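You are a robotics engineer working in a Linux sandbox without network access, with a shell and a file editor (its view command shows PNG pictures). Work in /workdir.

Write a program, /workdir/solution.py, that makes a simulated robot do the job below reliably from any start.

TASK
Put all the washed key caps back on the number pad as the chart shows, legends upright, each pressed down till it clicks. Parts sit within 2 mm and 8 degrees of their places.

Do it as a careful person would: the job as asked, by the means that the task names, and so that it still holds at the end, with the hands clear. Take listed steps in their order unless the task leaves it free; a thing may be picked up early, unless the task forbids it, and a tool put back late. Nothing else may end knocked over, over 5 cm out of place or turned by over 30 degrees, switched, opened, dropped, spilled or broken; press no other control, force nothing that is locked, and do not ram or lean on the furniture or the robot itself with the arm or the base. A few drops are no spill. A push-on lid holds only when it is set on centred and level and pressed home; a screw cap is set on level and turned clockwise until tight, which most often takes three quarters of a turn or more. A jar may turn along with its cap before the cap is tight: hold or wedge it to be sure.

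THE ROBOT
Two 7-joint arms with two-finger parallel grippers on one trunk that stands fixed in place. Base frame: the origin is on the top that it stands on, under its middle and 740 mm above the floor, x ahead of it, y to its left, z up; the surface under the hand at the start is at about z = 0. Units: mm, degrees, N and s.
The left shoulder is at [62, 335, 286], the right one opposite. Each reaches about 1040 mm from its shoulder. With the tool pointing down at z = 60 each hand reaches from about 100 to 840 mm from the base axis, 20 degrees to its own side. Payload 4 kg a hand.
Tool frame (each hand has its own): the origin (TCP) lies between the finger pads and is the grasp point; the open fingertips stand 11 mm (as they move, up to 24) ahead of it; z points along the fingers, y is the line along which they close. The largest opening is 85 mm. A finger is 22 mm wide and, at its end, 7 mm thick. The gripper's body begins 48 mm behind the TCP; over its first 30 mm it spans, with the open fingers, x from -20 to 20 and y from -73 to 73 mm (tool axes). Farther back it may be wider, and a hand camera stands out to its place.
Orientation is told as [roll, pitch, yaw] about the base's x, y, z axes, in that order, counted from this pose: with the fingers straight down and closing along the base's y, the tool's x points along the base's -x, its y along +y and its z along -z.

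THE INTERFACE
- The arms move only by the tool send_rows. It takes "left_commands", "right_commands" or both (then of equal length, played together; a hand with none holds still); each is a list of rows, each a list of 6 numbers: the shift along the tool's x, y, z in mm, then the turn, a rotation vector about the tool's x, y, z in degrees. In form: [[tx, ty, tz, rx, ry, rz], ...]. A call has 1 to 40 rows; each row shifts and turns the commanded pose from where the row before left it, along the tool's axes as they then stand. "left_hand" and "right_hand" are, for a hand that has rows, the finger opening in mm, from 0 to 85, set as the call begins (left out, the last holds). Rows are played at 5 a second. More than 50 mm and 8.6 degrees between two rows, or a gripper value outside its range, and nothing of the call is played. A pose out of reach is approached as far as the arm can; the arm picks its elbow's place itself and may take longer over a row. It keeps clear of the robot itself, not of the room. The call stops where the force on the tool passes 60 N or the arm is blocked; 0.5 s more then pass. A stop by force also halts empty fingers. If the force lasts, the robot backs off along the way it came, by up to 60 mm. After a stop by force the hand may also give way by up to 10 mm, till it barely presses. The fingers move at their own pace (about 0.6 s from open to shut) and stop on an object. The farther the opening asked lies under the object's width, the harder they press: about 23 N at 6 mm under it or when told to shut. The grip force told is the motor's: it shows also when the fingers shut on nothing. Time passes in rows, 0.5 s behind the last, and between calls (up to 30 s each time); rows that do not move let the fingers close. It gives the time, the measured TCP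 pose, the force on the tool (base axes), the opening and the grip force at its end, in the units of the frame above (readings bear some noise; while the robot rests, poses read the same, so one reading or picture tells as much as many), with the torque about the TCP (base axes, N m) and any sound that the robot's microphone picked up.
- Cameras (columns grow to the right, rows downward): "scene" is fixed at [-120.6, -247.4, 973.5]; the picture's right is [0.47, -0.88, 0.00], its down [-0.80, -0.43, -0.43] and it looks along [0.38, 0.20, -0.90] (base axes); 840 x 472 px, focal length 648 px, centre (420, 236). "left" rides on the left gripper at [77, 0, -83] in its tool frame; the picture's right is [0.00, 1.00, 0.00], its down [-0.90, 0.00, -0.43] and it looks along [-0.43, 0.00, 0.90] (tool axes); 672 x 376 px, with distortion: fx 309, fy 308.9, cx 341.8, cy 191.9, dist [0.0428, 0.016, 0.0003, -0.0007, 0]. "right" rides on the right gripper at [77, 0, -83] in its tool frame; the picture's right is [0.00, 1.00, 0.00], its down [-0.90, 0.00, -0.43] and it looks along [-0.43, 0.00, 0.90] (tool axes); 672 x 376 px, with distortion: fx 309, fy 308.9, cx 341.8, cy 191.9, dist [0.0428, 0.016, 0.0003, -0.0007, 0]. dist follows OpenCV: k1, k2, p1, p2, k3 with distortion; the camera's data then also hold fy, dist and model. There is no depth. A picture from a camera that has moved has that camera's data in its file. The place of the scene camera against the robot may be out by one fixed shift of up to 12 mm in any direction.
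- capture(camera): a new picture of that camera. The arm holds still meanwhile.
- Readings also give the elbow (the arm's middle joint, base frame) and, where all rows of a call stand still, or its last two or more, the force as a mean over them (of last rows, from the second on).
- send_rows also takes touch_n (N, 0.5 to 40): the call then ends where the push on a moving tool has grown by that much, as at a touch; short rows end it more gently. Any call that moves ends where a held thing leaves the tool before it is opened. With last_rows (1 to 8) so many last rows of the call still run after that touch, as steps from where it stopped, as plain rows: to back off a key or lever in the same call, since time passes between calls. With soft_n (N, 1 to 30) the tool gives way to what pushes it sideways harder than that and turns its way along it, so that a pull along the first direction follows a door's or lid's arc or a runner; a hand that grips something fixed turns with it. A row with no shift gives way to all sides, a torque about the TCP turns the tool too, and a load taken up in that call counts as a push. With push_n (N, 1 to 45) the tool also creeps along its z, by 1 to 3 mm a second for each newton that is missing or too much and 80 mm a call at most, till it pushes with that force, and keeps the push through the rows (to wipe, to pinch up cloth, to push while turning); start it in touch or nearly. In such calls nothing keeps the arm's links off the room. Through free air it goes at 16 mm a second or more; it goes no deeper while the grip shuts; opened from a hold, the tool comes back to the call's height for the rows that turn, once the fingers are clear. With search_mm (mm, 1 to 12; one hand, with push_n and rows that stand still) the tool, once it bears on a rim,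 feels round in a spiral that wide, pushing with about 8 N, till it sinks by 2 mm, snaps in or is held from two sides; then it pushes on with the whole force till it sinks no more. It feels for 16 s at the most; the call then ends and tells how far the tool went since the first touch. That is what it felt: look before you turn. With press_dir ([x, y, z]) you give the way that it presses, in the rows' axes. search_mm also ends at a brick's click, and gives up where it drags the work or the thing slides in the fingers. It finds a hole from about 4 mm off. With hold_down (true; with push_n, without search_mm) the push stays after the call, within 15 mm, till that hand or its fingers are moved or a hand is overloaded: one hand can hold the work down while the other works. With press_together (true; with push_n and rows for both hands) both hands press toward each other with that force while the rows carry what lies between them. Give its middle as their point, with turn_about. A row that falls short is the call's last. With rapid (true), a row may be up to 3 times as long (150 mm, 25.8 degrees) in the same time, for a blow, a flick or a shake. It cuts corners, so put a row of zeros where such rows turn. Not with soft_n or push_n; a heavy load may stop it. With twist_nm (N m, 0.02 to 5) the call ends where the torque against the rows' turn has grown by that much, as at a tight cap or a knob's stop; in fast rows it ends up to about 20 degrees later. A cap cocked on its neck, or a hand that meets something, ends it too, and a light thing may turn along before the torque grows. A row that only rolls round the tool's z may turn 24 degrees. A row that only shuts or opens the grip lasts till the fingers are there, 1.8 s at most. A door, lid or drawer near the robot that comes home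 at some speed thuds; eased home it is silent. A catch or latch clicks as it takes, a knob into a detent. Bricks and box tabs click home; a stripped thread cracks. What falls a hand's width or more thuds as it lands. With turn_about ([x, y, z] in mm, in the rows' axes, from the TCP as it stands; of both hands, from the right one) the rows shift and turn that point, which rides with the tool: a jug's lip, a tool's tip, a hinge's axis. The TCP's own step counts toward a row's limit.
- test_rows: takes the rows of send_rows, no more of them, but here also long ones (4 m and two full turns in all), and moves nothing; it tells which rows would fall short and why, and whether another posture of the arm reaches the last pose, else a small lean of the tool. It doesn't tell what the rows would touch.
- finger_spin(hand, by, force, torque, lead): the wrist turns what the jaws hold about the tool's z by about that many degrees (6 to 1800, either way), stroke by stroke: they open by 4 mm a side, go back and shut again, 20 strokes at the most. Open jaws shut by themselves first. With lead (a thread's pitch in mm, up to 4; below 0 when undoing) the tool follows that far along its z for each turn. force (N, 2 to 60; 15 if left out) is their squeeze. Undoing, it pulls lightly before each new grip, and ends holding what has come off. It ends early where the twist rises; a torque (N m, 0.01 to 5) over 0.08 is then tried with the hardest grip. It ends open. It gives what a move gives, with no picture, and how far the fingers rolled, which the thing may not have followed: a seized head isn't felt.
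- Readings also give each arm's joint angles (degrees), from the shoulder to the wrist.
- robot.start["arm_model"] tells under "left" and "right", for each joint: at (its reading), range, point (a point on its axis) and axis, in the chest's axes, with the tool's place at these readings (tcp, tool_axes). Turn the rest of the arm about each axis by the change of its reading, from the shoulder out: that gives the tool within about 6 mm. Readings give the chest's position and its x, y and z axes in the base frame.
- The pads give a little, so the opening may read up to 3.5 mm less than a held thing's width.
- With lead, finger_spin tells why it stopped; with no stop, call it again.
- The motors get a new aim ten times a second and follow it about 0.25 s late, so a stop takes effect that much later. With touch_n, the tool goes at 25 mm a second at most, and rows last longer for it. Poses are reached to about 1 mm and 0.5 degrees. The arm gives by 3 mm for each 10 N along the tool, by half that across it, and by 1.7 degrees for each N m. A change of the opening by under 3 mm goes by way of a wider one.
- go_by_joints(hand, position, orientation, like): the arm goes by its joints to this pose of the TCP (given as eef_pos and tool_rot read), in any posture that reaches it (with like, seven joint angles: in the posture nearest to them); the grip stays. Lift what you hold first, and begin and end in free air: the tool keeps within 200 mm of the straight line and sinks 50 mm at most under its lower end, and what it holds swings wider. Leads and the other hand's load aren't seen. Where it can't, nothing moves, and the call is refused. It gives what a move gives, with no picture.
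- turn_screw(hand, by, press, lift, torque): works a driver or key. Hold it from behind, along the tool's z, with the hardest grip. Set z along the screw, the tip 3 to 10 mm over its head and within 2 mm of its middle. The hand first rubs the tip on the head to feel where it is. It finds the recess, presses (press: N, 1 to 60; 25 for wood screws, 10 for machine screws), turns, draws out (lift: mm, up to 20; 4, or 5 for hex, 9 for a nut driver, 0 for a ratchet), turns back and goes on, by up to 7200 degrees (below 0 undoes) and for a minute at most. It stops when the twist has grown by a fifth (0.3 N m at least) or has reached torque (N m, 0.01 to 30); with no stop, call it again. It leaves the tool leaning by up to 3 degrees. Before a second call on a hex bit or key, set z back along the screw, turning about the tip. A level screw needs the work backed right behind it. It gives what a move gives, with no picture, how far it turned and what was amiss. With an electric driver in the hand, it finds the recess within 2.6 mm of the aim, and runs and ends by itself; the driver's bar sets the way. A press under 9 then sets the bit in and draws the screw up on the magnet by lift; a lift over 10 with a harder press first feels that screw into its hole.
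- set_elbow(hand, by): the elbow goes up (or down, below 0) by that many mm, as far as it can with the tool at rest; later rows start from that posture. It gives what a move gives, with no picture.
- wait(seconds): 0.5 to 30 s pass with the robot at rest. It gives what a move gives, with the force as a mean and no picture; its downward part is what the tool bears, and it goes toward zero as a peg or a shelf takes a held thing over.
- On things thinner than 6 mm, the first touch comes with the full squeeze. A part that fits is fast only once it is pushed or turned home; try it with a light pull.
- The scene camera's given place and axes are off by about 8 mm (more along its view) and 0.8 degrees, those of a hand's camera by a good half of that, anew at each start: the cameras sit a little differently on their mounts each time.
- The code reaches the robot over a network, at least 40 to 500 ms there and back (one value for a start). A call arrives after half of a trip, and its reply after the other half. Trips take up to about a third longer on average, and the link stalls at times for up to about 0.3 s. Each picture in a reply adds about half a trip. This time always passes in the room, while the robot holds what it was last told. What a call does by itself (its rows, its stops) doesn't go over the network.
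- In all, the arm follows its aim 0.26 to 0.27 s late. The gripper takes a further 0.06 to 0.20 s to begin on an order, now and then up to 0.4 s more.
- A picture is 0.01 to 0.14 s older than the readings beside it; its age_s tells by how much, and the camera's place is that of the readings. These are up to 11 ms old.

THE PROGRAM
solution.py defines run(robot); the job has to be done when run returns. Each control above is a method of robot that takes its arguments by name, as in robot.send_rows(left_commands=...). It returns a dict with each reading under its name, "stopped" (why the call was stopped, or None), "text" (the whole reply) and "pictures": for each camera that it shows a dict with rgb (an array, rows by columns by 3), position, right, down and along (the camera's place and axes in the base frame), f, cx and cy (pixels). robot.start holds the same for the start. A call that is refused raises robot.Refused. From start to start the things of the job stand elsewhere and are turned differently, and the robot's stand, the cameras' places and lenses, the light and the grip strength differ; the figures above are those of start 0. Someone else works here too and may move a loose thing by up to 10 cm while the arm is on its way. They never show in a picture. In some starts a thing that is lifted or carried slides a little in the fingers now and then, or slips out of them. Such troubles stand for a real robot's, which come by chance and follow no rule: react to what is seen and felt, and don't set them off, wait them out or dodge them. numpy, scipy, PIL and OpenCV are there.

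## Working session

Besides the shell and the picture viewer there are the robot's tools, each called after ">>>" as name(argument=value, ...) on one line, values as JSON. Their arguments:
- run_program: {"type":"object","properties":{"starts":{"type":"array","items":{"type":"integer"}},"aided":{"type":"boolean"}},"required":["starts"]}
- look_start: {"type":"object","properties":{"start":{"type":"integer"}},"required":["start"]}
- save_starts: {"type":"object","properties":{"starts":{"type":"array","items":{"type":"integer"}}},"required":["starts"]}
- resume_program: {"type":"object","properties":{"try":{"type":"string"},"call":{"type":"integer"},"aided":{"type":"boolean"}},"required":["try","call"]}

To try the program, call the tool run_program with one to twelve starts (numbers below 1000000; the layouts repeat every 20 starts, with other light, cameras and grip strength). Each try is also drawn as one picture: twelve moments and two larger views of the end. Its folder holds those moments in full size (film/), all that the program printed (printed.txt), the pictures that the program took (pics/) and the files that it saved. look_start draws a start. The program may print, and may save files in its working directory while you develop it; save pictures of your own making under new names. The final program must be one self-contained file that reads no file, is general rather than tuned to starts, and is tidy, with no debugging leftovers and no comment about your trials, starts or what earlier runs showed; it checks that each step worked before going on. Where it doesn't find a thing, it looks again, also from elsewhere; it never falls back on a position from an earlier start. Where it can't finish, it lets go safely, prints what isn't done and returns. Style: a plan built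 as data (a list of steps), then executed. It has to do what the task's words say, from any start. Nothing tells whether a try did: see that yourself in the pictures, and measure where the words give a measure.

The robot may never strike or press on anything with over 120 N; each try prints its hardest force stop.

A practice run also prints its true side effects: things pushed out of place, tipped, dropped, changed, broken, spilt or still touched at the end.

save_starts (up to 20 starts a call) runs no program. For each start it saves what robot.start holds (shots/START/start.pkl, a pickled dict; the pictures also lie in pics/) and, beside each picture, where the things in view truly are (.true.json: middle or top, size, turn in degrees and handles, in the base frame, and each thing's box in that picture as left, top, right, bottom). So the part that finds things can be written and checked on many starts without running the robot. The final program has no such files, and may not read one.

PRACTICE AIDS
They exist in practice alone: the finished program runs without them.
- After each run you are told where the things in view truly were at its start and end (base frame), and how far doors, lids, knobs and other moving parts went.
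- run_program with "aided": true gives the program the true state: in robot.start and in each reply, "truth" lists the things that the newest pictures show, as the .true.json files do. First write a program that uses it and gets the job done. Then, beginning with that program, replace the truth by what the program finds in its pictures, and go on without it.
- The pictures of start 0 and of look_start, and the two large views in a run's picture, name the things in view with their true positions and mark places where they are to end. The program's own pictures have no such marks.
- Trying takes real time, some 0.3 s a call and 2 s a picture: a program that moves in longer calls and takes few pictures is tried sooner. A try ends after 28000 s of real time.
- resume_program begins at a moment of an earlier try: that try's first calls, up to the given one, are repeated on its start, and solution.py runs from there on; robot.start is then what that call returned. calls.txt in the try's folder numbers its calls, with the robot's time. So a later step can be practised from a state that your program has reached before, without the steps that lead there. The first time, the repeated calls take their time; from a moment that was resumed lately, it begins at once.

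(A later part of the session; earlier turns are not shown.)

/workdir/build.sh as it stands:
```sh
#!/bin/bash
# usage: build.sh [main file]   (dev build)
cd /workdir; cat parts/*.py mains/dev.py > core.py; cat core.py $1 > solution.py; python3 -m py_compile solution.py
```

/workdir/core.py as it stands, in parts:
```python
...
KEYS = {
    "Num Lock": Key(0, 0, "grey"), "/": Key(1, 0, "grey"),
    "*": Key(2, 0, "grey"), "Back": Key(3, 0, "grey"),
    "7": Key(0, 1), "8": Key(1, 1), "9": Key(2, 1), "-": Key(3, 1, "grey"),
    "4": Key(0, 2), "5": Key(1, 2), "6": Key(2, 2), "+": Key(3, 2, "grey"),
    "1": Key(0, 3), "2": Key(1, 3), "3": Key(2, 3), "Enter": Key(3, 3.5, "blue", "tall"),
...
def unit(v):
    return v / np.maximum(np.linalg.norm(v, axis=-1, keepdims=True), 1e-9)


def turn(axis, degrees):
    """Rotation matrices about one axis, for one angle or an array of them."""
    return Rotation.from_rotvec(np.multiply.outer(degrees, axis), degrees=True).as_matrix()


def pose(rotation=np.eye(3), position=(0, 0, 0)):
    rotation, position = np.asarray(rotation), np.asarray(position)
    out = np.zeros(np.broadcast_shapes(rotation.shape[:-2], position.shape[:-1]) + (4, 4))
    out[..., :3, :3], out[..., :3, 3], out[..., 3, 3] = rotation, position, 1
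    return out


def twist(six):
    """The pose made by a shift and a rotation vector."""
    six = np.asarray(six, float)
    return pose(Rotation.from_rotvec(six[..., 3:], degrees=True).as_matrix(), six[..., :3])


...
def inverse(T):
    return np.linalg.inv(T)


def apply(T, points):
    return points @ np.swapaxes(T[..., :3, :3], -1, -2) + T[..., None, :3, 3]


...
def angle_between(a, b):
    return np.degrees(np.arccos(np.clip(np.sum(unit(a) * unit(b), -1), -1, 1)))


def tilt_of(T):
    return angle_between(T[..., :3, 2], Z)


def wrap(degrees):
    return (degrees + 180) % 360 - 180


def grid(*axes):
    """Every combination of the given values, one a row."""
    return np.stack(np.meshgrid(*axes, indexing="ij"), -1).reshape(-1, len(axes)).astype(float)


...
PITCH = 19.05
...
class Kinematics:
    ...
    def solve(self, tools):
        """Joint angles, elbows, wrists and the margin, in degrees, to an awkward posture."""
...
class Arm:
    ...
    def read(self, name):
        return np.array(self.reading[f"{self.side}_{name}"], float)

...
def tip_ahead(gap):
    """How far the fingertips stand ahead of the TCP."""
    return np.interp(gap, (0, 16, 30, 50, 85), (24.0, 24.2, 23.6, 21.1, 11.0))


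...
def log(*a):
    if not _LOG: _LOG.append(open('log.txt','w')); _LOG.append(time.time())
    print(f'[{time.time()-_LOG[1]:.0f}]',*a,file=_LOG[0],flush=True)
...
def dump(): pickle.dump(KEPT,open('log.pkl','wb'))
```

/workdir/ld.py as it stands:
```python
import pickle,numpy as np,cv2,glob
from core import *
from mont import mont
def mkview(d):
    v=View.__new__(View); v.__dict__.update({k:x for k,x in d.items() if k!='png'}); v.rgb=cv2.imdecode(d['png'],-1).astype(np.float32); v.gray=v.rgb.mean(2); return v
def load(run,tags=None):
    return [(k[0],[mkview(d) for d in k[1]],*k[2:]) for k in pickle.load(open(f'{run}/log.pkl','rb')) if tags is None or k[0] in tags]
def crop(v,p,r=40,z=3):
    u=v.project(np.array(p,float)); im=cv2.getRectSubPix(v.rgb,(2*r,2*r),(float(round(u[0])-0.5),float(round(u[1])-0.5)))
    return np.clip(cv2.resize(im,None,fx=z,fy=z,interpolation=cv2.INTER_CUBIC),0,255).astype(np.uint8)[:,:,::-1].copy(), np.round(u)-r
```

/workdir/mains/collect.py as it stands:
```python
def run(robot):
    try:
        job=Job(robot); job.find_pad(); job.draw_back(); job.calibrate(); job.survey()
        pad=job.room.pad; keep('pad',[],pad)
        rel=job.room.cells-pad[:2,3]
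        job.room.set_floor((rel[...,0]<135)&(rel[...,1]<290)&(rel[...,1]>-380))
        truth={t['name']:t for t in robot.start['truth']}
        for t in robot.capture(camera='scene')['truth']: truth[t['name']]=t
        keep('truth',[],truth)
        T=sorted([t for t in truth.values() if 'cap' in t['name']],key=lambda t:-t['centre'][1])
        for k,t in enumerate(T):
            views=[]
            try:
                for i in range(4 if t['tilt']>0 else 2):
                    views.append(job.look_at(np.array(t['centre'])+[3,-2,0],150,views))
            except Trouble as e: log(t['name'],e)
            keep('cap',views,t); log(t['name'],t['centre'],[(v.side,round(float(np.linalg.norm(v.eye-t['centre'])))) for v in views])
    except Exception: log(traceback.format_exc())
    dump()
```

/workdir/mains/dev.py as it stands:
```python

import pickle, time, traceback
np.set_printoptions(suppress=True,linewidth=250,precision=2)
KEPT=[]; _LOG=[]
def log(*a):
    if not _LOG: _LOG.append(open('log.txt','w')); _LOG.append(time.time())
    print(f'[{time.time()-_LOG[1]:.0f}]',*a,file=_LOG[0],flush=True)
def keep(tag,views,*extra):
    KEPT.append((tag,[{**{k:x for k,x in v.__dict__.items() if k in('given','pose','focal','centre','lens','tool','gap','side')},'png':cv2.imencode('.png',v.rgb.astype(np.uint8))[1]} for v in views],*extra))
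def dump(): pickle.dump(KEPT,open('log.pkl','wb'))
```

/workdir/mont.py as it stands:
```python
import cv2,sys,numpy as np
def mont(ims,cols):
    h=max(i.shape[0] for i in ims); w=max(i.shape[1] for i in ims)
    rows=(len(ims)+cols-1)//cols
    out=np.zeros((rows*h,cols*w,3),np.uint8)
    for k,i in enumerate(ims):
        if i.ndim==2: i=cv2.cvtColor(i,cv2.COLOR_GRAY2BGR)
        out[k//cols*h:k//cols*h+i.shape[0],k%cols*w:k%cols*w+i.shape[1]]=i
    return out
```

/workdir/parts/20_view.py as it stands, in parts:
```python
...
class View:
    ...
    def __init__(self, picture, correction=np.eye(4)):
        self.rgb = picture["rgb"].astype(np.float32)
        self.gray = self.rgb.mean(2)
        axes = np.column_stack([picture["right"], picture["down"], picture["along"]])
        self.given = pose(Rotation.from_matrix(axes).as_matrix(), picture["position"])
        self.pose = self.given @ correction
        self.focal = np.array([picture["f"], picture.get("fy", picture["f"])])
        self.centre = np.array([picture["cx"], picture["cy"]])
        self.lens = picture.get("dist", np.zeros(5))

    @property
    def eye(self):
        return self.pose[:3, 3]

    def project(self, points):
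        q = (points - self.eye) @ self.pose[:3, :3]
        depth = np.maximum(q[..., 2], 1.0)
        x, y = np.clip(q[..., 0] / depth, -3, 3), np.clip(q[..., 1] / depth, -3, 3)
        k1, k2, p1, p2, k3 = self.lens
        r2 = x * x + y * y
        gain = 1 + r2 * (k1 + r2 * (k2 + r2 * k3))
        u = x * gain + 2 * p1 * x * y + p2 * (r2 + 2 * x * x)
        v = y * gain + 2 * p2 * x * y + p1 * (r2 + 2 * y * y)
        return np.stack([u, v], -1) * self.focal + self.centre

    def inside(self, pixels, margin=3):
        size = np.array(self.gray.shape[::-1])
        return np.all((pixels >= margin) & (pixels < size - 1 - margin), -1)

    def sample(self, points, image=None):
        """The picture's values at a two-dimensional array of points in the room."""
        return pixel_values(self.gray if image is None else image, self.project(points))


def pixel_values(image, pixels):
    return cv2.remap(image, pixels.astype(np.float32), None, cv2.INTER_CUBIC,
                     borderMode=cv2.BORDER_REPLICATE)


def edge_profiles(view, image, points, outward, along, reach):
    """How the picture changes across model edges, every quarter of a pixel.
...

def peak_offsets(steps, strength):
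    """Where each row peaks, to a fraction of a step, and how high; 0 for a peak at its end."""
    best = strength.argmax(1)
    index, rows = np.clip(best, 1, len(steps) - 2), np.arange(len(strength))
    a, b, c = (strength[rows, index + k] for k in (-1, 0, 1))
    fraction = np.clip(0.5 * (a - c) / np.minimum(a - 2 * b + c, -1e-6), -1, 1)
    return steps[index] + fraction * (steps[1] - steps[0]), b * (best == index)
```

View /workdir/v/a.png

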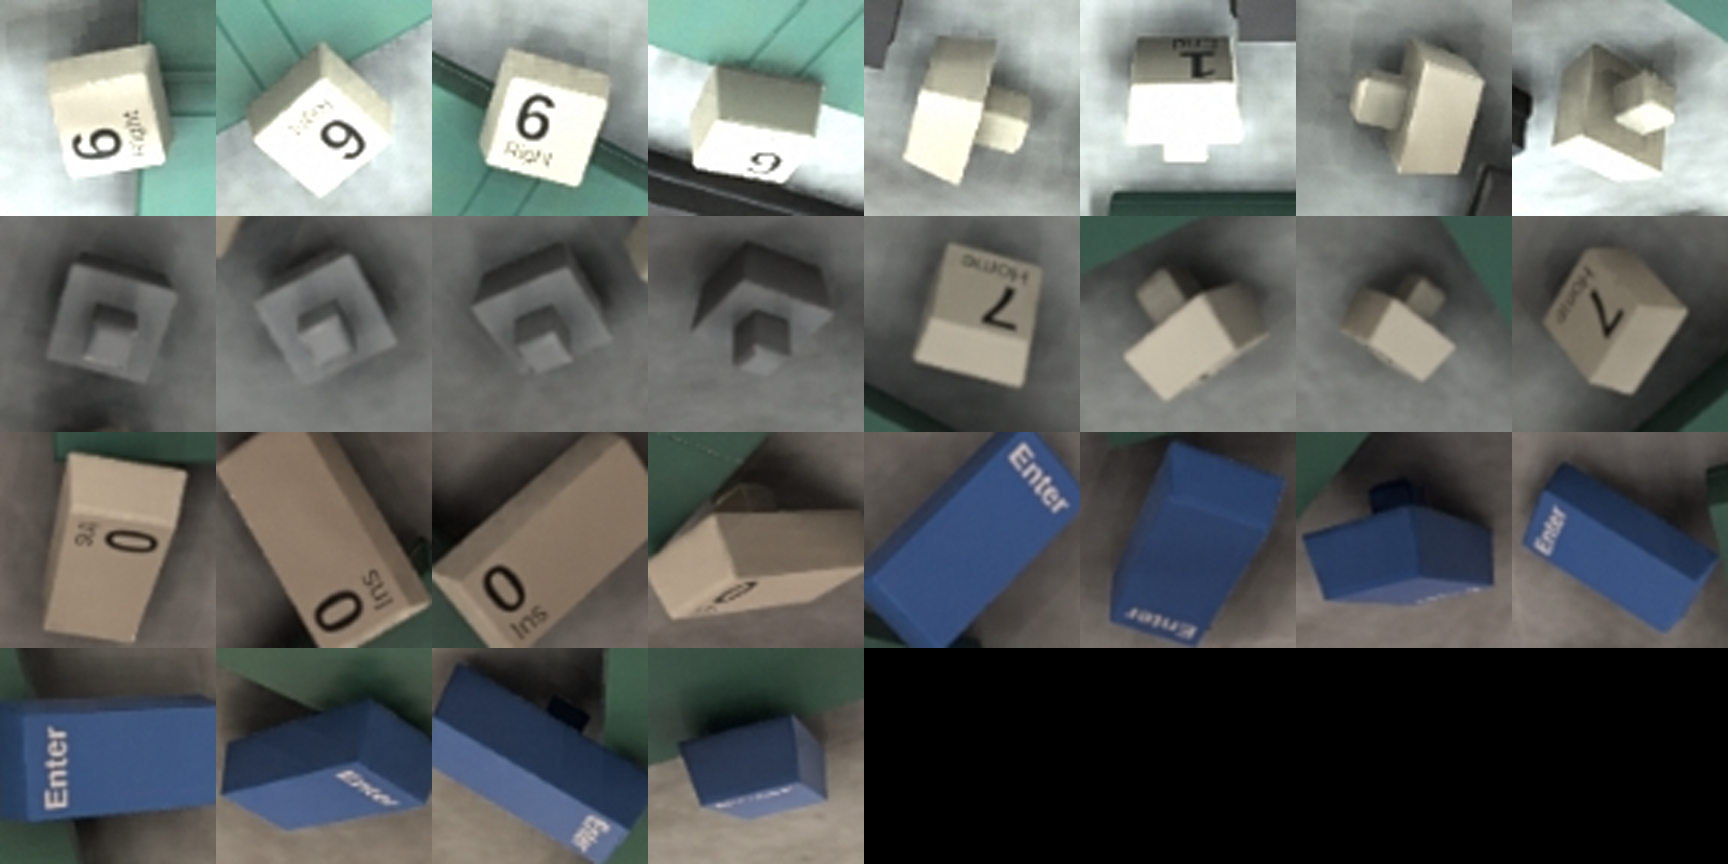

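```bash
cd /workdir && cat > parts/40_cap.py <<'E'


# ---------------------------------------------------------------- the caps

CAP_TOP = 9.0
SKIRT = -2.0        # the height of the body's lower face in the cap's frame
SKIRT_HALF, TOP_HALF, STEM_HALF = 9.0, 7.7, 3.5
DIRECTIONS = 12


class Solid:
    """A block with a rectangular top and bottom."""

    def __init__(self, low_half, high_half, low, high):
        signs = np.array([(1, -1), (1, 1), (-1, 1), (-1, -1)])
        self.corners = np.vstack([np.column_stack([signs * low_half, [low] * 4]),
                                  np.column_stack([signs * high_half, [high] * 4])])
        self.faces = np.array([[i, (i + 1) % 4, (i + 1) % 4 + 4, i + 4] for i in range(4)]
                              + [[4, 5, 6, 7], [3, 2, 1, 0]])
        a, b, c, _ = self.corners[self.faces.T]
        self.normals = unit(np.cross(b - a, c - b))
        self.offsets = np.sum(self.normals * a, 1)

    def distance(self, points):
        return (points @ self.normals.T - self.offsets).max(-1)

    def hides(self, points, eyes):
        """For each eye and point, whether the block lies between them."""
        start = points @ self.normals.T - self.offsets + 0.05
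        rate = (eyes[..., None, :] - points) @ self.normals.T
        at = -start / np.where(np.abs(rate) < 1e-9, 1e-9, rate)
        return np.where(rate < 0, at, 0).max(-1) < np.where(rate < 0, 1, at).min(-1)

    def edges(self, spacing, faces):
        """Points along the edges of some faces, with each edge's direction and both its normals."""
        for i, j in itertools.combinations(range(6), 2):
            ends = np.intersect1d(self.faces[i], self.faces[j])
            if len(ends) == 2 and i in faces and j in faces:
                a, b = self.corners[ends]
                length = np.linalg.norm(b - a)
                count = round((length - 2) / spacing)
                for step in 1 + (np.arange(count) + 0.5) * (length - 2) / count:
                    yield a + step * unit(b - a), unit(b - a), self.normals[i], self.normals[j]


class Shape:
    """A cap's body and stem."""

    def __init__(self, name, extra):
        self.name = name
        self.half, self.top_half = SKIRT_HALF + np.array(extra), TOP_HALF + np.array(extra)
        self.body = Solid(self.half, self.top_half, SKIRT, CAP_TOP)
        self.stem = Solid([STEM_HALF] * 2, [STEM_HALF] * 2, -CAP_TOP, SKIRT)
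        self.corners = np.vstack([self.body.corners, self.stem.corners[:4]])
        edges = [*self.body.edges(2.2, range(6)), *self.stem.edges(2.2, (0, 1, 2, 3, 5))]
        self.points, self.along, self.left, self.right = map(np.array, zip(*edges))
        self.symmetry = 2 if any(extra) else 4

    def visible(self, eyes):
        """Which edge points show from eyes in the cap's frame, and which lie on its outline."""
        sight = unit(eyes[..., None, :] - self.points)
        a, b = np.sum(sight * self.left, -1), np.sum(sight * self.right, -1)
        shows = (np.maximum(a, b) > 0.12) & ~self.body.hides(self.points, eyes) & ~self.stem.hides(self.points, eyes)
        return shows, np.minimum(a, b) < 0.12

    def rests(self):
        """The turns in which it can lie on a level surface, all but for their yaw."""
        side = 90 + np.degrees(np.arctan2(SKIRT_HALF - TOP_HALF, CAP_TOP - SKIRT))
        out = [np.eye(3), turn(X, 180)]
        for axis, half in list(zip((Y, X), self.half))[:4 // self.symmetry]:
            out += [turn(axis, np.degrees(np.arctan2(SKIRT + CAP_TOP, half - STEM_HALF))), turn(axis, side)]
        return np.array(out)

    def height(self, rotations):
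        """How high its middle lies over the surface that it rests on."""
        return -(rotations[..., 2, :] @ self.corners.T).min(-1)


def make_shapes():
    return {name: Shape(name, extra) for name, extra in
            (("square", (0, 0)), ("wide", (PITCH / 2, 0)), ("tall", (0, PITCH / 2)))}


SHAPES = make_shapes()


def edge_strength(view):
    """For each direction and pixel, how clearly an edge with that normal passes, from 0 to 1."""
    if not hasattr(view, "strength"):
        smooth = cv2.GaussianBlur(view.tones, None, 0.8)
        dx, dy = (cv2.Sobel(smooth, cv2.CV_32F, k, 1 - k) / 8 for k in (1, 0))
        xx, xy, yy = (cv2.GaussianBlur(part.mean(2), None, 0.5) for part in (dx * dx, dx * dy, dy * dy))
        angles = np.linspace(0, np.pi, DIRECTIONS, endpoint=False, dtype=np.float32)[:, None, None]
        across = (xx - yy) * np.cos(2 * angles) + 2 * xy * np.sin(2 * angles)
        size = np.sqrt(xx + yy) + 1e-6
        aligned = np.maximum(across / size ** 2, 0) ** 2
        view.strength = aligned * size ** 2 / (size ** 2 + 0.018 ** 2)
    return view.strength


def edge_pixels(view, shape, caps):
    """For an array of poses: the edge points' pixels, direction numbers and lengths in the picture."""
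    points = apply(caps, shape.points)
    pixels = view.project(points)
    step = view.project(apply(caps, shape.points + shape.along)) - pixels
    direction = np.rint(np.arctan2(step[..., 0], -step[..., 1]) / np.pi * DIRECTIONS).astype(int) % DIRECTIONS
    shows, _ = shape.visible(apply(inverse(caps), view.eye[None])[..., 0, :])
    scale = np.linalg.norm(caps[..., None, :3, 3] - view.eye, axis=-1) / view.focal[0]
    return pixels, direction, shows * view.clear(pixels) * np.linalg.norm(step, axis=-1) * scale


def search_cap(views, shape, rotations, places, resting=True):
    """Scores each turn at each place; resting places lie under the cap, others in its middle."""
    lifts = np.outer(shape.height(rotations) * resting, Z)
    middle = places.mean(0)
    caps = pose(rotations, middle + lifts)
    total = np.zeros((len(rotations), len(places)), np.float32)
    for view in views:
        pixels, direction, length = edge_pixels(view, shape, caps)
        shifts = view.project(places + lifts[:, None]) - view.project(middle + lifts[:, None])
        reach = int(np.abs(shifts).max()) + 2
        low = np.floor(pixels.min((0, 1))).astype(int) - reach
        size = np.ceil(pixels.max((0, 1))).astype(int) + reach + 1 - low
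        slack = 0.55 * view.focal[0] / np.linalg.norm(middle - view.eye)
        cut = np.float32([[1, 0, -low[0]], [0, 1, -low[1]]])
        maps = np.array([cv2.GaussianBlur(cv2.warpAffine(plane, cut, size), None, slack)
                         for plane in edge_strength(view)]) - 0.2
        windows = np.lib.stride_tricks.sliding_window_view(maps, (2 * reach + 1,) * 2, (1, 2))
        corner = np.rint(pixels).astype(int) - low - reach
        for i, shown in enumerate(length > 0):
            stack = windows[direction[i, shown], corner[i, shown, 1], corner[i, shown, 0]]
            scores = np.tensordot(length[i, shown].astype(np.float32), stack, 1)
            total[i] += pixel_values(scores, shifts[i][None] + reach)[0]
    best = total.argmax(1)
    return total.max(1) / len(views), pose(rotations, places[best] + lifts)


def cap_edges(view, shape, cap, reach):
    """Measures the cap's edges within reach (mm) of where the pose puts them."""
    shows, _ = shape.visible(apply(inverse(cap), view.eye[None])[0])
    shows &= view.clear(view.project(apply(cap, shape.points)))
    local, spin = shape.points[shows], cap[:3, :3].T
    if not len(local):
        return local, np.zeros((0, 2)), np.zeros((0, 2)), np.zeros(0)
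    reach = max(1.25, round(reach * view.focal[0] / np.linalg.norm(cap[:3, 3] - view.eye) * 4) / 4)
    pixels, normal, steps, fall = edge_profiles(view, view.rgb, apply(cap, local),
                                                (shape.left + shape.right)[shows] @ spin,
                                                shape.along[shows] @ spin, reach)
    level = pixel_values(view.gray, pixels[None])[0] + 25
    change = np.sqrt(np.mean(fall ** 2, -1)) / level[:, None]
    offset, strength = peak_offsets(steps, change * np.exp(-0.3 * (steps / reach) ** 2))
    return local, pixels + offset[:, None] * normal, normal, strength / (strength + 0.04)


def fit_cap(views, shape, cap, prior, reaches=(1.5, 1.0, 0.6, 0.4), anchor=None):
    """Fits the pose to the edges. prior(pose) gives further errors, in units of their spread."""
    for reach in reaches:
        edges = [cap_edges(view, shape, cap, reach) for view in views]
        weight = np.concatenate([edge[3] for edge in edges])

        def errors(T):
            misses = [np.sum((view.project(apply(T, local)) - pixels) * normal, -1)
                      for view, (local, pixels, normal, _) in zip(views, edges)]
            return np.concatenate(misses + [prior(T)], -1)

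        for _ in range(3):
            probes = errors(cap @ twist(np.vstack([np.zeros(6), 0.01 * np.eye(6)])))
            miss, slope = probes[0], (probes[1:] - probes[0]) / 0.01
            trust = np.ones(len(miss))
            trust[:len(weight)] = 2 * weight / (1 + (miss[:len(weight)] / (0.3 + reach / 2)) ** 2)
            cap = cap @ twist(-np.linalg.solve(slope * trust @ slope.T + 0.02 * np.eye(6), slope * trust @ miss))
    return cap


def edge_score(views, shape, cap):
    """How much of the cap's edges the pictures bear out: as a sum, and as a share."""
    found = whole = 0
    for view in views:
        pixels, direction, length = edge_pixels(view, shape, cap)
        column, row = np.clip(np.rint(pixels), 0, np.subtract(view.gray.shape[::-1], 1)).astype(int).T
        found, whole = found + length @ edge_strength(view)[direction, row, column], whole + length.sum()
    return (found - 0.3 * whole) / len(views), found / max(whole, 1e-6)
E
python3 - <<'E'
import re
p='/workdir/parts/20_view.py'; s=open(p).read()
s=s.replace('''    def sample(self''','''    @property
    def tones(self):
        return np.log(self.rgb + 25)

    def clear(self, pixels):
        """Whether the pixels lie in the picture and are not covered by the hand's own fingers."""
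        column, row = np.clip(np.rint(pixels), 0, np.subtract(self.gray.shape[::-1], 1)).astype(int).T
        return self.inside(pixels) & ~self.covered[row.T, column.T]

    def sample(self''')
s=s.replace('''        self.lens = picture.get("dist", np.zeros(5))
''','''        self.lens = picture.get("dist", np.zeros(5))
        self.covered = np.zeros(self.gray.shape, bool)
''')
open(p,'w').write(s)
p='/workdir/ld.py'; s=open(p).read()
s=s.replace("v.gray=v.rgb.mean(2); return v","v.gray=v.rgb.mean(2); v.covered=np.zeros(v.gray.shape,bool); return v")
s+='''
RUNS=['runs/007_start22','runs/007_start29','runs/008_start24','runs/008_start26','runs/008_start27','runs/008_start33','runs/008_start36']
def draw(v,shape,cap,r=36,z=4,at=None):
    im,o=crop(v,cap[:3,3] if at is None else at,r,z)
    sh,_=shape.visible(apply(inverse(cap),v.eye[None])[0])
    px=v.project(apply(cap,shape.points[sh]))
    for p,c in zip(px,v.clear(px)): cv2.circle(im,tuple(np.round(((p-o)+0.5)*z-0.5).astype(int)),1,(0,0,255) if c else (255,0,0),-1)
    return im
'''
open(p,'w').write(s)
E
./build.sh mains/collect.py; cat > t3.py <<'E'
from ld import *
import time
def shape_of(t): return SHAPES['wide' if 'zero' in t['name'] else 'tall' if 'enter' in t['name'] else 'square']
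ims=[]; out=[]
noprior=lambda T: np.zeros(T.shape[:-2]+(0,))
for run in RUNS:
    for tag,views,t in load(run,['cap']):
        if len(views)<2: continue
        sh=shape_of(t); t0=time.time()
        rot=(turn(Z,np.arange(0,360,6.))[:,None]@sh.rests()).reshape(-1,3,3)
        places=grid(np.arange(-8,8.1),np.arange(-8,8.1),(0,5))+[*t['centre'][:2],0]+[2,-2,0]
        sc,caps=search_cap(views,sh,rot,places); t1=time.time()
        cap=caps[sc.argmax()]
        cap=fit_cap(views,sh,cap,noprior)
        es=edge_score(views,sh,cap)
        print(run[-2:],t['name'][:5],f'{sc.max():.1f} {es[0]:.1f} {es[1]:.2f}',(cap[:3,3]-t['centre']).round(1),round(float(tilt_of(cap)),1),t['tilt'],f'{t1-t0:.2f} {time.time()-t1:.2f}',views[0].side[0],views[1].side[0])
        out.append((run,t,cap))
        if t['tilt']>0: ims+=[draw(v,sh,cap,36,3) for v in views]
cv2.imwrite('v/a.png',mont(ims,8)); pickle.dump(out,open('fits.pkl','wb'))
E
python3 t3.py > t3.txt; awk 'NR%3==0' t3.txt
```

```text
22 key d 1.0 -0.4 0.29 [1.  4.3 6.4] 9.2 0 0.35 0.01 r r
22 four  16.6 17.2 0.74 [-0.8 -1.3 -1.1] 1.9 0 0.41 0.01 r r
22 six k 16.0 16.8 0.73 [-0.7 -0.6 -1.3] 1.2 0 0.34 0.01 r r
22 nine  16.9 19.6 0.80 [-0.6 -0.4 -1.1] 0.8 0 0.29 0.01 r r
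22 seven 14.5 16.4 0.71 [ 0.3 -0.3 -1.2] 55.4 52 0.69 0.02 r r
22 plus  11.9 11.8 0.59 [-0.1 -0.8 -1.1] 0.2 0 0.31 0.01 r r
29 back  16.7 17.9 0.74 [ 0.  -0.1 -0.8] 1.3 0 0.22 0.02 r r
29 four  21.1 19.8 0.80 [-0.2  0.6 -1.1] 4.0 5 0.37 0.02 r r
29 two k 17.4 20.8 0.78 [ 0.8  0.4 -0.9] 1.9 0 0.29 0.01 r r
29 nine  18.4 16.7 0.68 [ 1.4  0.8 -1. ] 1.7 0 0.27 0.01 r r
29 one k 15.9 14.9 0.71 [-0.2  0.4 -0.9] 0.3 0 0.32 0.02 r r
29 seven 18.3 18.3 0.77 [ 0.   1.1 -0.5] 2.0 0 0.33 0.01 r r
24 lock  14.9 15.5 0.73 [-0.8 -0.4 -0.2] 1.8 0 0.19 0.01 r r
24 six k 18.1 15.9 0.66 [-0.8  0.  -0.5] 3.7 5 0.35 0.02 r r
24 seven 13.3 12.5 0.59 [-1.2  0.9  0.5] 1.1 0 0.30 0.02 r r
24 four  10.1 9.3 0.53 [-1.5  0.2  0.3] 3.2 0 0.45 0.02 r r
24 plus  13.2 12.6 0.58 [-0.9  0.3 -0.2] 1.3 0 0.51 0.01 r r
24 slash 8.2 5.9 0.44 [ 0.5 -0.2  0.4] 7.9 0 0.54 0.02 r r
26 six k 22.1 20.8 0.78 [ 1.1  0.8 -0.6] 2.8 0 0.20 0.01 r r
26 minus 17.3 14.6 0.64 [ 1.6  0.3 -0.8] 1.7 0 0.17 0.01 r r
26 nine  16.6 17.7 0.71 [ 0.3  0.6 -1.1] 1.1 0 0.20 0.02 r r
26 seven 12.6 14.3 0.66 [ 0.3  0.2 -1.4] 0.5 0 0.31 0.01 r r
26 slash 15.1 13.7 0.62 [ 1.1  0.5 -0.2] 4.0 0 0.34 0.01 r r
27 zero  24.9 29.9 0.79 [ 0.7  0.8 -0.8] 27.3 27 0.64 0.02 r r
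27 lock  14.8 17.4 0.70 [ 0.8  0.8 -0.9] 3.0 0 0.17 0.01 r r
27 two k 20.2 20.6 0.77 [-0.   1.1 -1.2] 1.1 0 0.18 0.01 r r
27 nine  18.6 19.6 0.79 [-0.7  0.9 -0.7] 2.7 0 0.59 0.01 r r
27 plus  14.6 13.4 0.64 [-0.   0.7 -1. ] 1.8 0 0.72 0.01 r r
27 three 9.6 11.8 0.56 [ 0.   0.4 -1.2] 0.9 0 0.67 0.01 r r
33 back  14.5 16.4 0.67 [-1.  -0.6 -0.5] 99.6 97 0.38 0.02 r r
33 lock  10.1 9.5 0.54 [-1.1 -1.  -0.4] 3.3 0 0.19 0.02 r r
33 three 17.1 17.0 0.69 [-0.1 -0.1 -0.3] 1.1 0 0.20 0.01 r r
33 seven 7.8 6.2 0.44 [-0.8  0.3 -0.5] 2.4 0 0.51 0.01 r r
33 enter 28.8 29.7 0.75 [-1.1 -0.7 -0.7] 0.5 0 0.63 0.02 r r
33 star  15.2 16.8 0.73 [-0.8 -0.7 -0.6] 2.0 0 0.52 0.01 r r
36 four  19.5 19.9 0.76 [ 1.1 -0.1 -0.6] 2.2 0 0.19 0.01 r r
36 lock  18.3 18.1 0.72 [ 0.4  0.1 -0.8] 0.8 0 0.22 0.02 r r
36 nine  17.3 16.9 0.69 [ 0.6 -0.3 -0.8] 1.2 0 0.16 0.01 r r
36 seven 19.3 15.8 0.67 [ 0.1  0.  -0.8] 0.7 0 0.32 0.01 r r
36 star  15.1 17.0 0.69 [ 0.4 -0.2 -0.9] 1.1 0 0.64 0.02 r r
```

View /workdir/v/a.png

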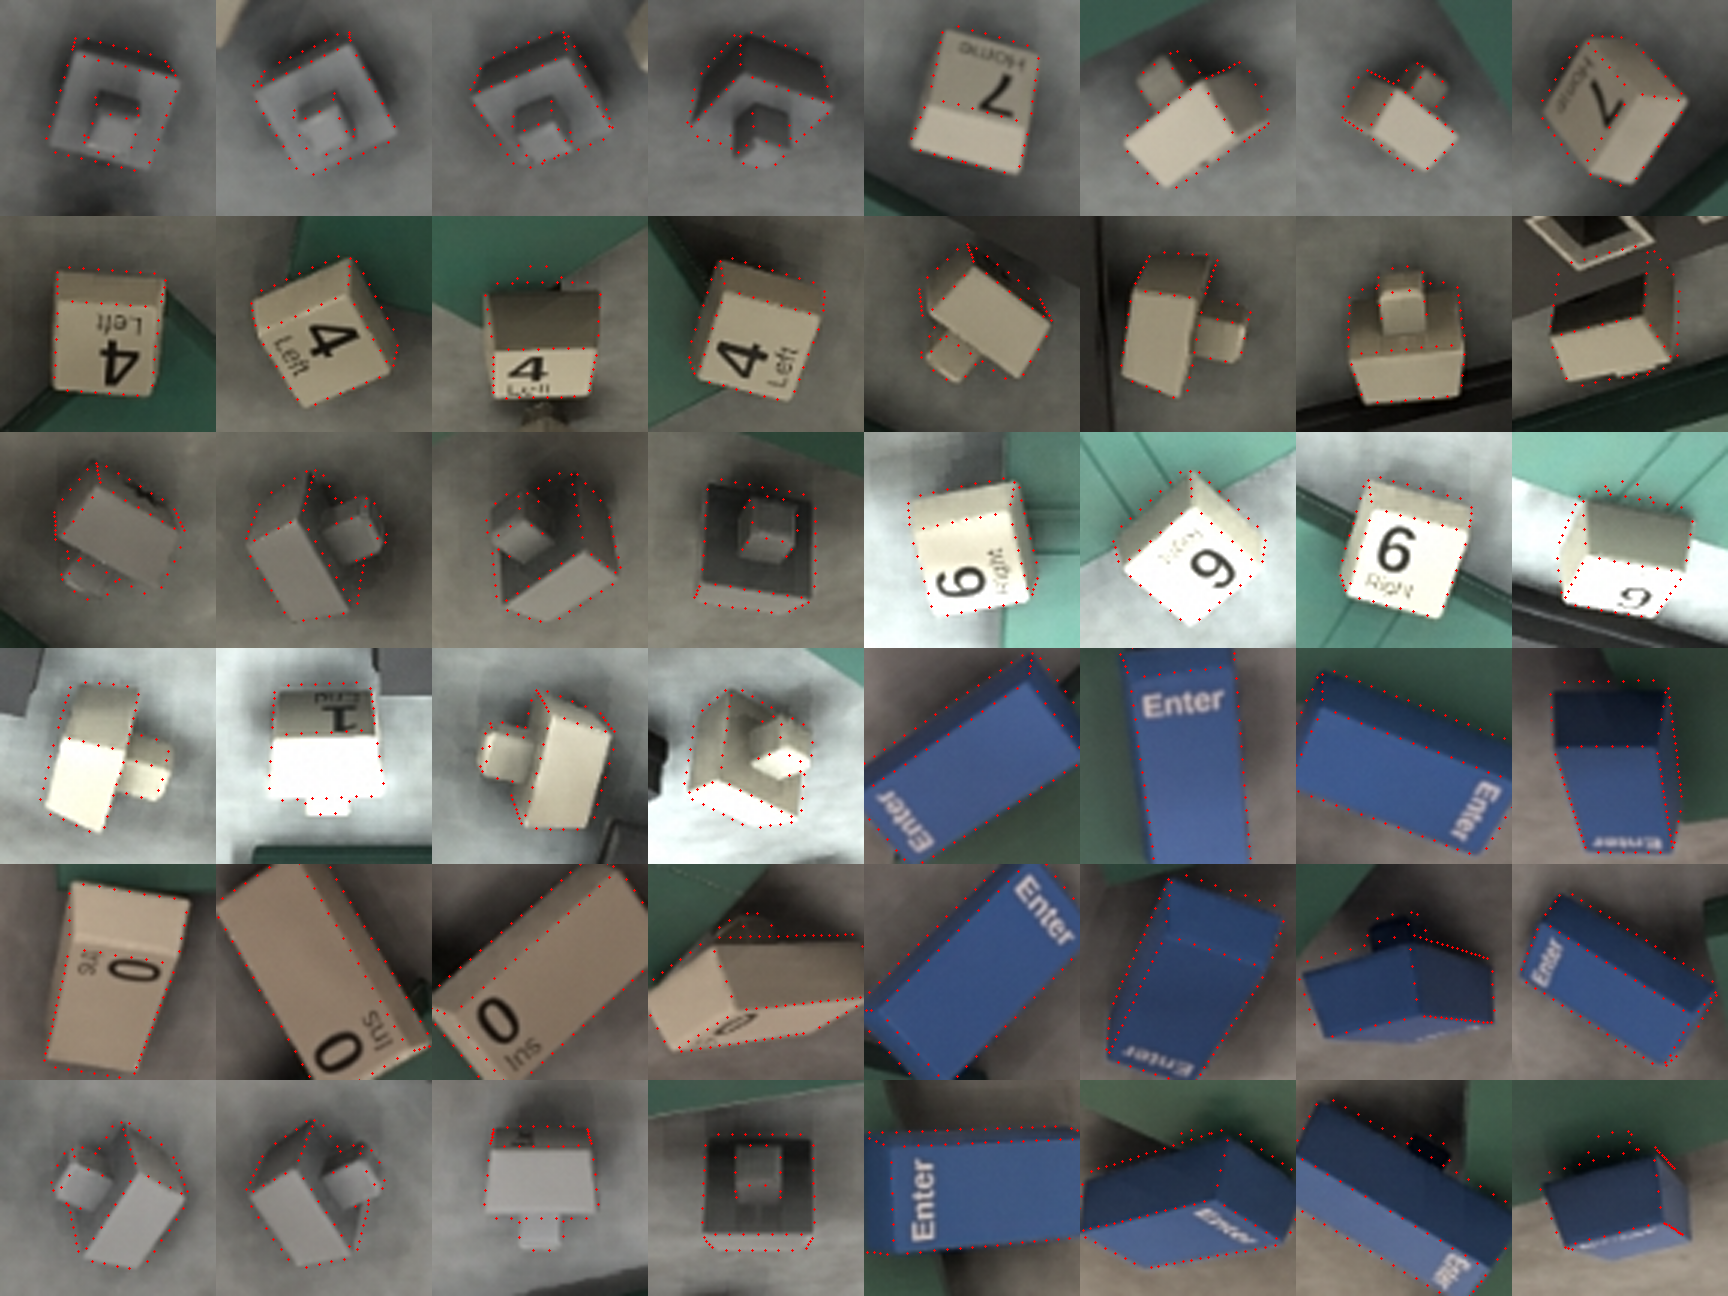

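```bash
cd /workdir && cat > t4.py <<'E'
from ld import *
import core
noprior=lambda T: np.zeros(T.shape[:-2]+(0,))
fits=pickle.load(open('fits.pkl','rb')); data=[]
for run in RUNS:
    L={t['name']:views for tag,views,t in load(run,['cap'])}
    for r,t,cap in fits:
        if r==run and 'cap' in t['name'][-3:] and not any(k in t['name'] for k in('zero','enter')) and edge_score(L[t['name']],SHAPES['square'],cap)[1]>0.6:
            vs=L[t['name']]
            for v in vs:
                if hasattr(v,'strength'): del v.strength
            data.append([vs,cap,t])
print(len(data))
d=np.array([-1.3,9,7.7,3.3,9.0])  # skirt, skirt half, top half, stem half, stem end
def morph(local,d0,d):
    out=local.copy(); z=local[:,2]; stem=(np.abs(local[:,:2]).max(1)<5)
    f=(z-d0[0])/(9-d0[0]); h0=d0[1]+f*(d0[2]-d0[1]); h=d[1]+f*(d[2]-d[1])
    out[~stem,:2]*=(h/h0)[~stem,None]; out[~stem,2]=(d[0]+f*(9-d[0]))[~stem]
    g=(z+9)/(d0[0]+9); out[stem,:2]*=d[3]/d0[3]; out[stem,2]=(-d[4]+g*(d[0]+d[4]))[stem]
    return out
for it in range(5):
    core.SKIRT,core.SKIRT_HALF,core.TOP_HALF,core.STEM_HALF=d[:4]; sh=make_shapes()['square']
    H=np.zeros((5,5)); g=np.zeros(5); res=[]
    for item in data:
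        vs,cap,t=item; cap=item[1]=fit_cap(vs,sh,cap,noprior,(1,0.6))
        E=[cap_edges(v,sh,cap,0.8) for v in vs]
        def err(x): return np.concatenate([np.sum((v.project(apply(cap@twist(x[:6]),morph(l,d,d+x[6:])))-p)*n,1) for v,(l,p,n,w) in zip(vs,E)])
        m=err(np.zeros(11)); J=np.array([(err(0.01*e)-m)/0.01 for e in np.eye(11)])
        w=np.concatenate([e[3] for e in E])/(1+(m/0.6)**2); res.append(np.median(np.abs(m)))
        A=J*w@J.T; b=J*w@m; K=A[6:,:6]@np.linalg.inv(A[:6,:6])
        H+=A[6:,6:]-K@A[:6,6:]; g+=b[6:]-K@b[:6]
    step=-np.linalg.solve(H,g); print(d+step,np.mean(res)); d[:4]+=step[:4]
print(np.median([c[:3,3]-t['centre'] for v,c,t in data if t['tilt']==0],0), np.median([tilt_of(c) for v,c,t in data if t['tilt']==0]))
E
python3 t4.py
```

```text
90
[-0.92  8.83  7.65  3.34  8.6 ] 0.32943352426356415
[-0.76  8.76  7.63  3.35  8.65] 0.2456747561661017
[-0.7   8.74  7.63  3.36  8.68] 0.21859511877385354
[-0.68  8.73  7.63  3.36  8.68] 0.21483905766439654
[-0.68  8.72  7.62  3.37  8.69] 0.21404748970549267
[-0.09  0.16 -0.88] 1.15172675121406
```

```bash
cd /workdir && python3 - <<'E'
p='/workdir/parts/40_cap.py'; s=open(p).read()
s=s.replace('''SKIRT = -2.0        #''','''SKIRT = -1.0        #''').replace("= 9.0, 7.7, 3.5\n","= 9.0, 7.8, 3.5\nROUNDING = 0.2      # edges show this far inside their faces' planes\n")
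s=s.replace('''        self.symmetry = 2''','''        self.points -= ROUNDING * (self.left + self.right)
        self.symmetry = 2''')
s=s.replace('''        start = points @ self.normals.T - self.offsets + 0.05''','''        start = points @ self.normals.T - self.offsets + 2 * ROUNDING''')
s=s.replace("np.arctan2(SKIRT + CAP_TOP, half - STEM_HALF)","np.arctan2(SKIRT + CAP_TOP - 0.4, half - STEM_HALF + 0.3)")
open(p,'w').write(s)
E
./build.sh mains/collect.py; cat >> ld.py <<'E'
NAMES=dict(lock='Num Lock',slash='/',star='*',back='Back',seven='7',eight='8',nine='9',minus='-',four='4',five='5',six='6',plus='+',one='1',two='2',three='3',enter='Enter',zero='0',point='Del')
def name_of(t): return NAMES.get(t['name'].split()[0])
def shape_of(t): return SHAPES[KEYS[name_of(t)].shape]
noprior=lambda T: np.zeros(T.shape[:-2]+(0,))
E
cat > mktemplates.py <<'E'
from ld import *
fits=pickle.load(open('fits.pkl','rb')); S={}
RES=3.0
def face(sh):
    n=np.floor((sh.top_half-0.6)*RES).astype(int)
    x,y=np.meshgrid(np.arange(-n[0],n[0]+1)/RES,-np.arange(-n[1],n[1]+1)/RES)
    return np.stack([x,y,np.full(x.shape,9.0)],-1)
for run in RUNS:
    L={t['name']:views for tag,views,t in load(run,['cap'])}
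    for r,t,cap in fits:
        if r!=run or not name_of(t) or t['tilt']>30: continue
        vs=L[t['name']]; sh=shape_of(t); cap=fit_cap(vs,sh,cap,noprior)
        if edge_score(vs,sh,cap)[1]<0.5: print('low',run,t['name'],edge_score(vs,sh,cap)); continue
        yaw=np.degrees(np.arctan2(cap[1,0],cap[0,0])); k=round(wrap(t['yaw']-yaw)/90); cap=cap@pose(turn(Z,90*k))
        for v in vs:
            if angle_between(v.eye-cap[:3,3],cap[:3,2])>42 or np.linalg.norm(v.eye-cap[:3,3])>165: continue
            P=face(sh); im=v.sample(apply(cap,P.reshape(-1,3)).reshape(P.shape))
            if np.median(im)>240: continue
            d=np.abs(im-np.median(im)) if 0 else (im-np.median(im))*(1 if name_of(t)=='Enter' else -1)
            S.setdefault(name_of(t),[]).append(d/np.percentile(d,99.5))
ims=[];T={}
for n in KEYS:
    A=np.array(S[n],np.float32); m=A.mean(0)
    for it in range(3):
        B=[]
        for a in A:
            w=np.eye(2,3,dtype=np.float32)
            try: _,w=cv2.findTransformECC(m,a,w,cv2.MOTION_EUCLIDEAN,(3,30,1e-4),None,3)
            except cv2.error: continue
            B.append(cv2.warpAffine(a,w,a.shape[::-1],flags=cv2.INTER_CUBIC|cv2.WARP_INVERSE_MAP,borderMode=cv2.BORDER_REPLICATE))
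        m=np.median(B,0).astype(np.float32)
    m=np.clip(m/m.max(),0,1); T[n]=m; print(n,len(A),m.shape,end='; ')
    ims.append(cv2.resize((255-255*(np.rot90(m) if m.shape[0]>m.shape[1] else m)).astype(np.uint8),None,fx=3,fy=3,interpolation=cv2.INTER_NEAREST))
cv2.imwrite('v/a.png',mont(ims,5)); pickle.dump(T,open('templates.pkl','wb'))
E
python3 mktemplates.py
```

```text
low runs/008_start24 slash key cap (np.float64(8.298041300370407), np.float64(0.48874164194038744))
low runs/008_start33 seven key cap (np.float64(6.206332851375263), np.float64(0.43950104177134697))
Num Lock 12 (43, 43); / 6 (43, 43); * 10 (43, 43); Back 7 (43, 43); 7 5 (43, 43); 8 11 (43, 43); 9 9 (43, 43); - 6 (43, 43); 4 13 (43, 43); 5 7 (43, 43); 6 9 (43, 43); + 8 (43, 43); 1 11 (43, 43); 2 10 (43, 43); 3 10 (43, 43); Enter 8 (101, 43); 0 10 (43, 101); Del 4 (43, 43); 
```

View /workdir/v/a.png

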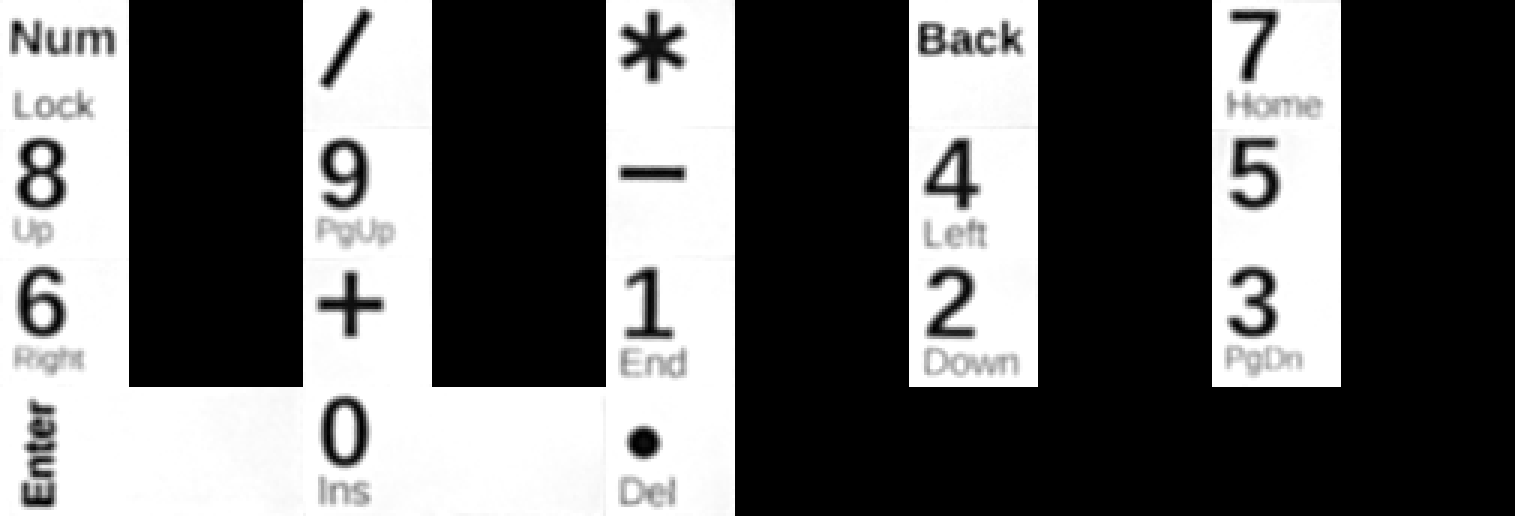

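```bash
cd /workdir && cat > embed.py <<'E'
import pickle,numpy as np,zlib,base64,textwrap
from core import KEYS
T=pickle.load(open('templates.pkl','rb'))
raw=b''.join(np.where(T[n]<0.12,0,np.rint(T[n]*7)).astype(np.uint8).tobytes() for n in KEYS)
s=base64.b64encode(zlib.compress(raw,9)).decode(); print(len(s))
open('parts/95_data.py','w').write('\n\n# The ink of the caps\' legends in the order of KEYS: levels 0 to 7, LEGEND_SCALE samples a mm.\nLEGEND_INK = """\n'+'\n'.join(textwrap.wrap(s,110))+'\n"""\n')
E
python3 embed.py; cat > t5.py <<'E'
from ld import *
import sys
vs=load(sys.argv[1],['survey'])[0][1]
cv2.imwrite('v/a.png',mont([cv2.resize(v.rgb[:,:,::-1].astype(np.uint8),None,fx=.8,fy=.8,interpolation=cv2.INTER_AREA) for v in vs],3))
E
python3 t5.py runs/008_start36
```

```text
4184
```

View /workdir/v/a.png

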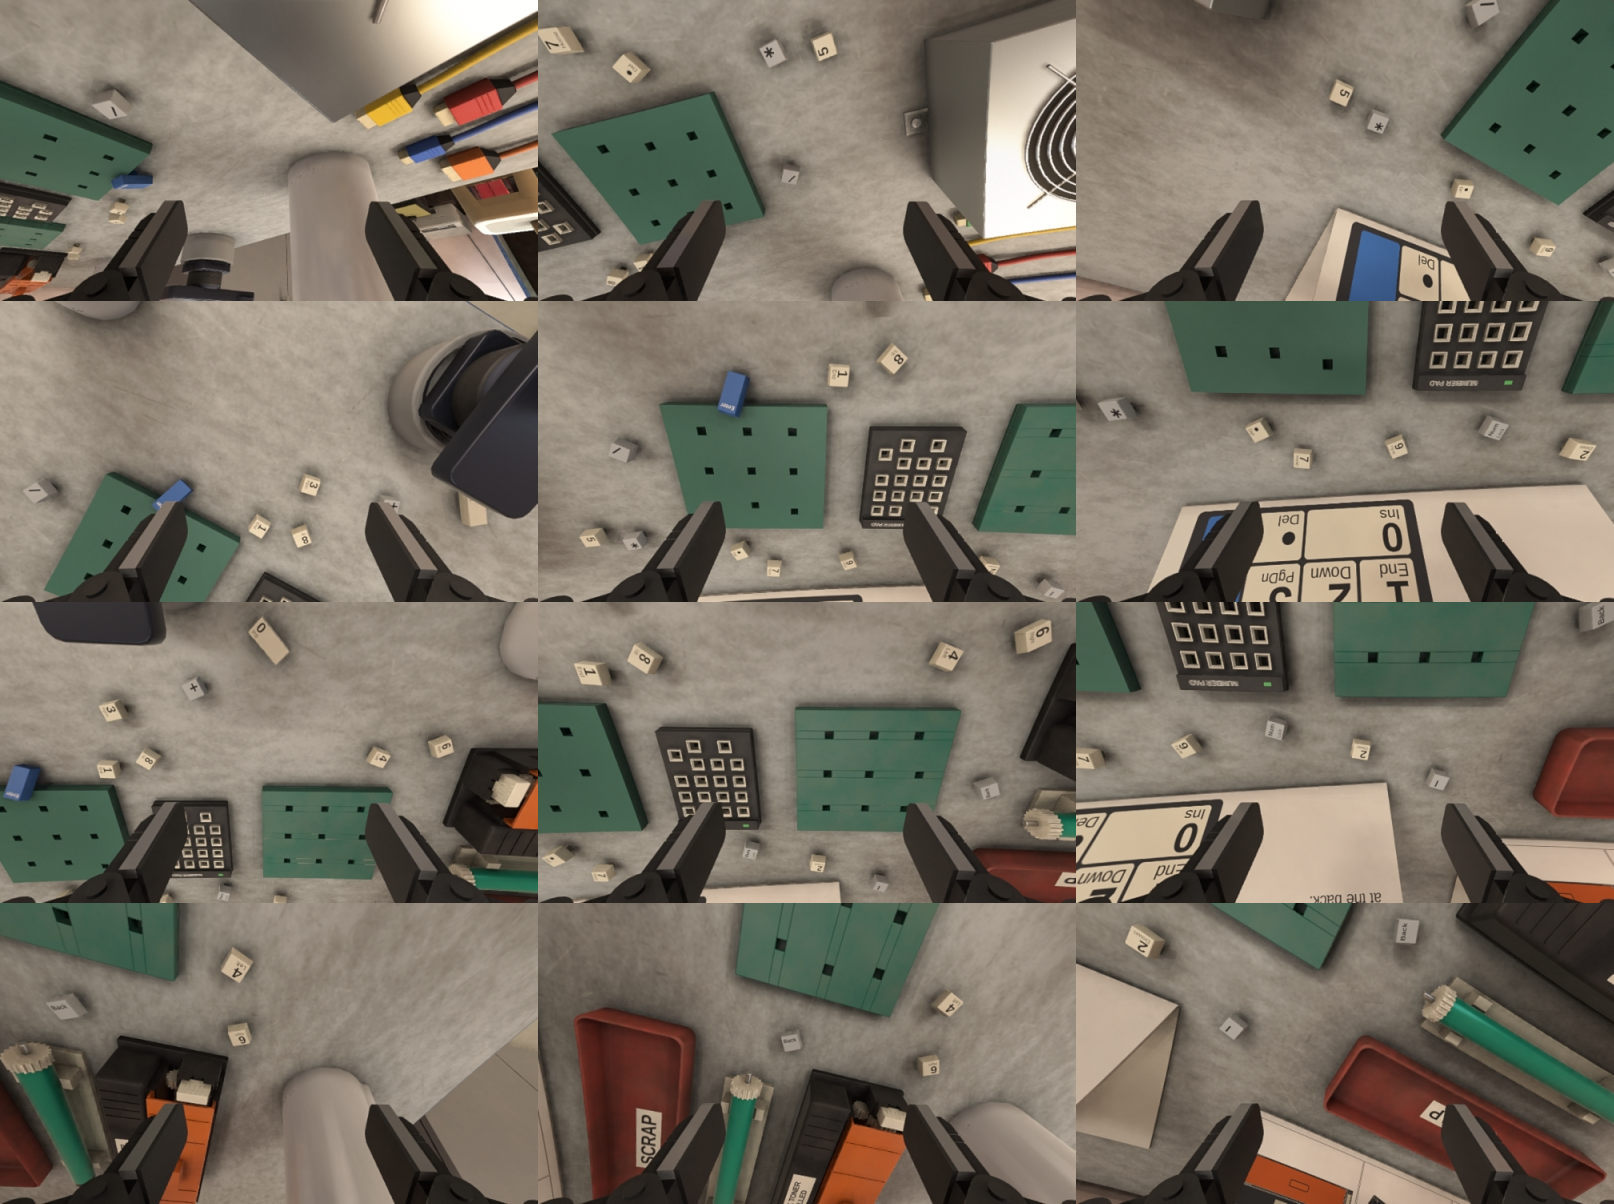

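```bash
cd /workdir && cat > t6.py <<'E'
from ld import *
import sys,warnings,time
warnings.simplefilter('ignore')
def cover(v,gap=85):
    m=np.zeros(v.gray.shape,np.uint8)
    for s in (1,-1):
        P=np.vstack([grid((-12,12),(gap/2-1,gap/2+9),(tip_ahead(gap)+1,)),grid((-20,20),(gap/2-12,gap/2+38),(-32,))])*[1,s,1]
        cv2.fillConvexPoly(m,cv2.convexHull(np.int32(v.project(apply(v.tool,P)))),1)
    v.covered=m>0
ims=[]
for run in sys.argv[1:]:
    D=load(run,['survey','pad']); vs=D[0][1]; pad=D[1][2]
    t0=time.time()
    xy=grid(np.arange(0,600,2.),pad[1,3]+np.arange(-480,480,2.)).reshape(300,480,2)
    def mosaic(h,f):
        P=np.concatenate([xy,np.full(xy.shape[:2]+(1,),h)],-1); out=[]
        for v in vs:
            px=v.project(P); ok=v.clear(px)&(angle_between(v.eye-P,Z)<52)
            a=pixel_values(f(v),px); a[~ok]=np.nan; out.append(a)
        return np.array(out)
    for v in vs: cover(v)
    def grad(v):
        s=cv2.GaussianBlur(v.tones,None,1.0); g=np.sqrt(np.mean(cv2.Sobel(s,5,1,0)**2+cv2.Sobel(s,5,0,1)**2,2))/8
        return cv2.dilate(g,np.ones((3,3)))
    C=mosaic(0,lambda v:cv2.GaussianBlur(v.rgb,None,1.0)); n=np.isfinite(C[...,0]).sum(0); C=np.nanmedian(C,0)
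    G=np.nanmedian(mosaic(0,grad),0)
    print(time.time()-t0,np.nanmedian(G))
    ims+=[np.nan_to_num(C)[::-1,::-1,::-1].clip(0,255).astype(np.uint8),(np.nan_to_num(G)[::-1,::-1]*8000).clip(0,255).astype(np.uint8),(n*40).clip(0,255).astype(np.uint8)[::-1,::-1]]
cv2.imwrite('v/a.png',mont(ims,3))
E
python3 t6.py runs/008_start36 runs/008_start24 runs/008_start27 runs/007_start22
```

```text
5.0704169273376465 0.0128096
2.64900279045105 0.008911853
4.675823211669922 0.012315917
1.5031976699829102 0.01302554
```

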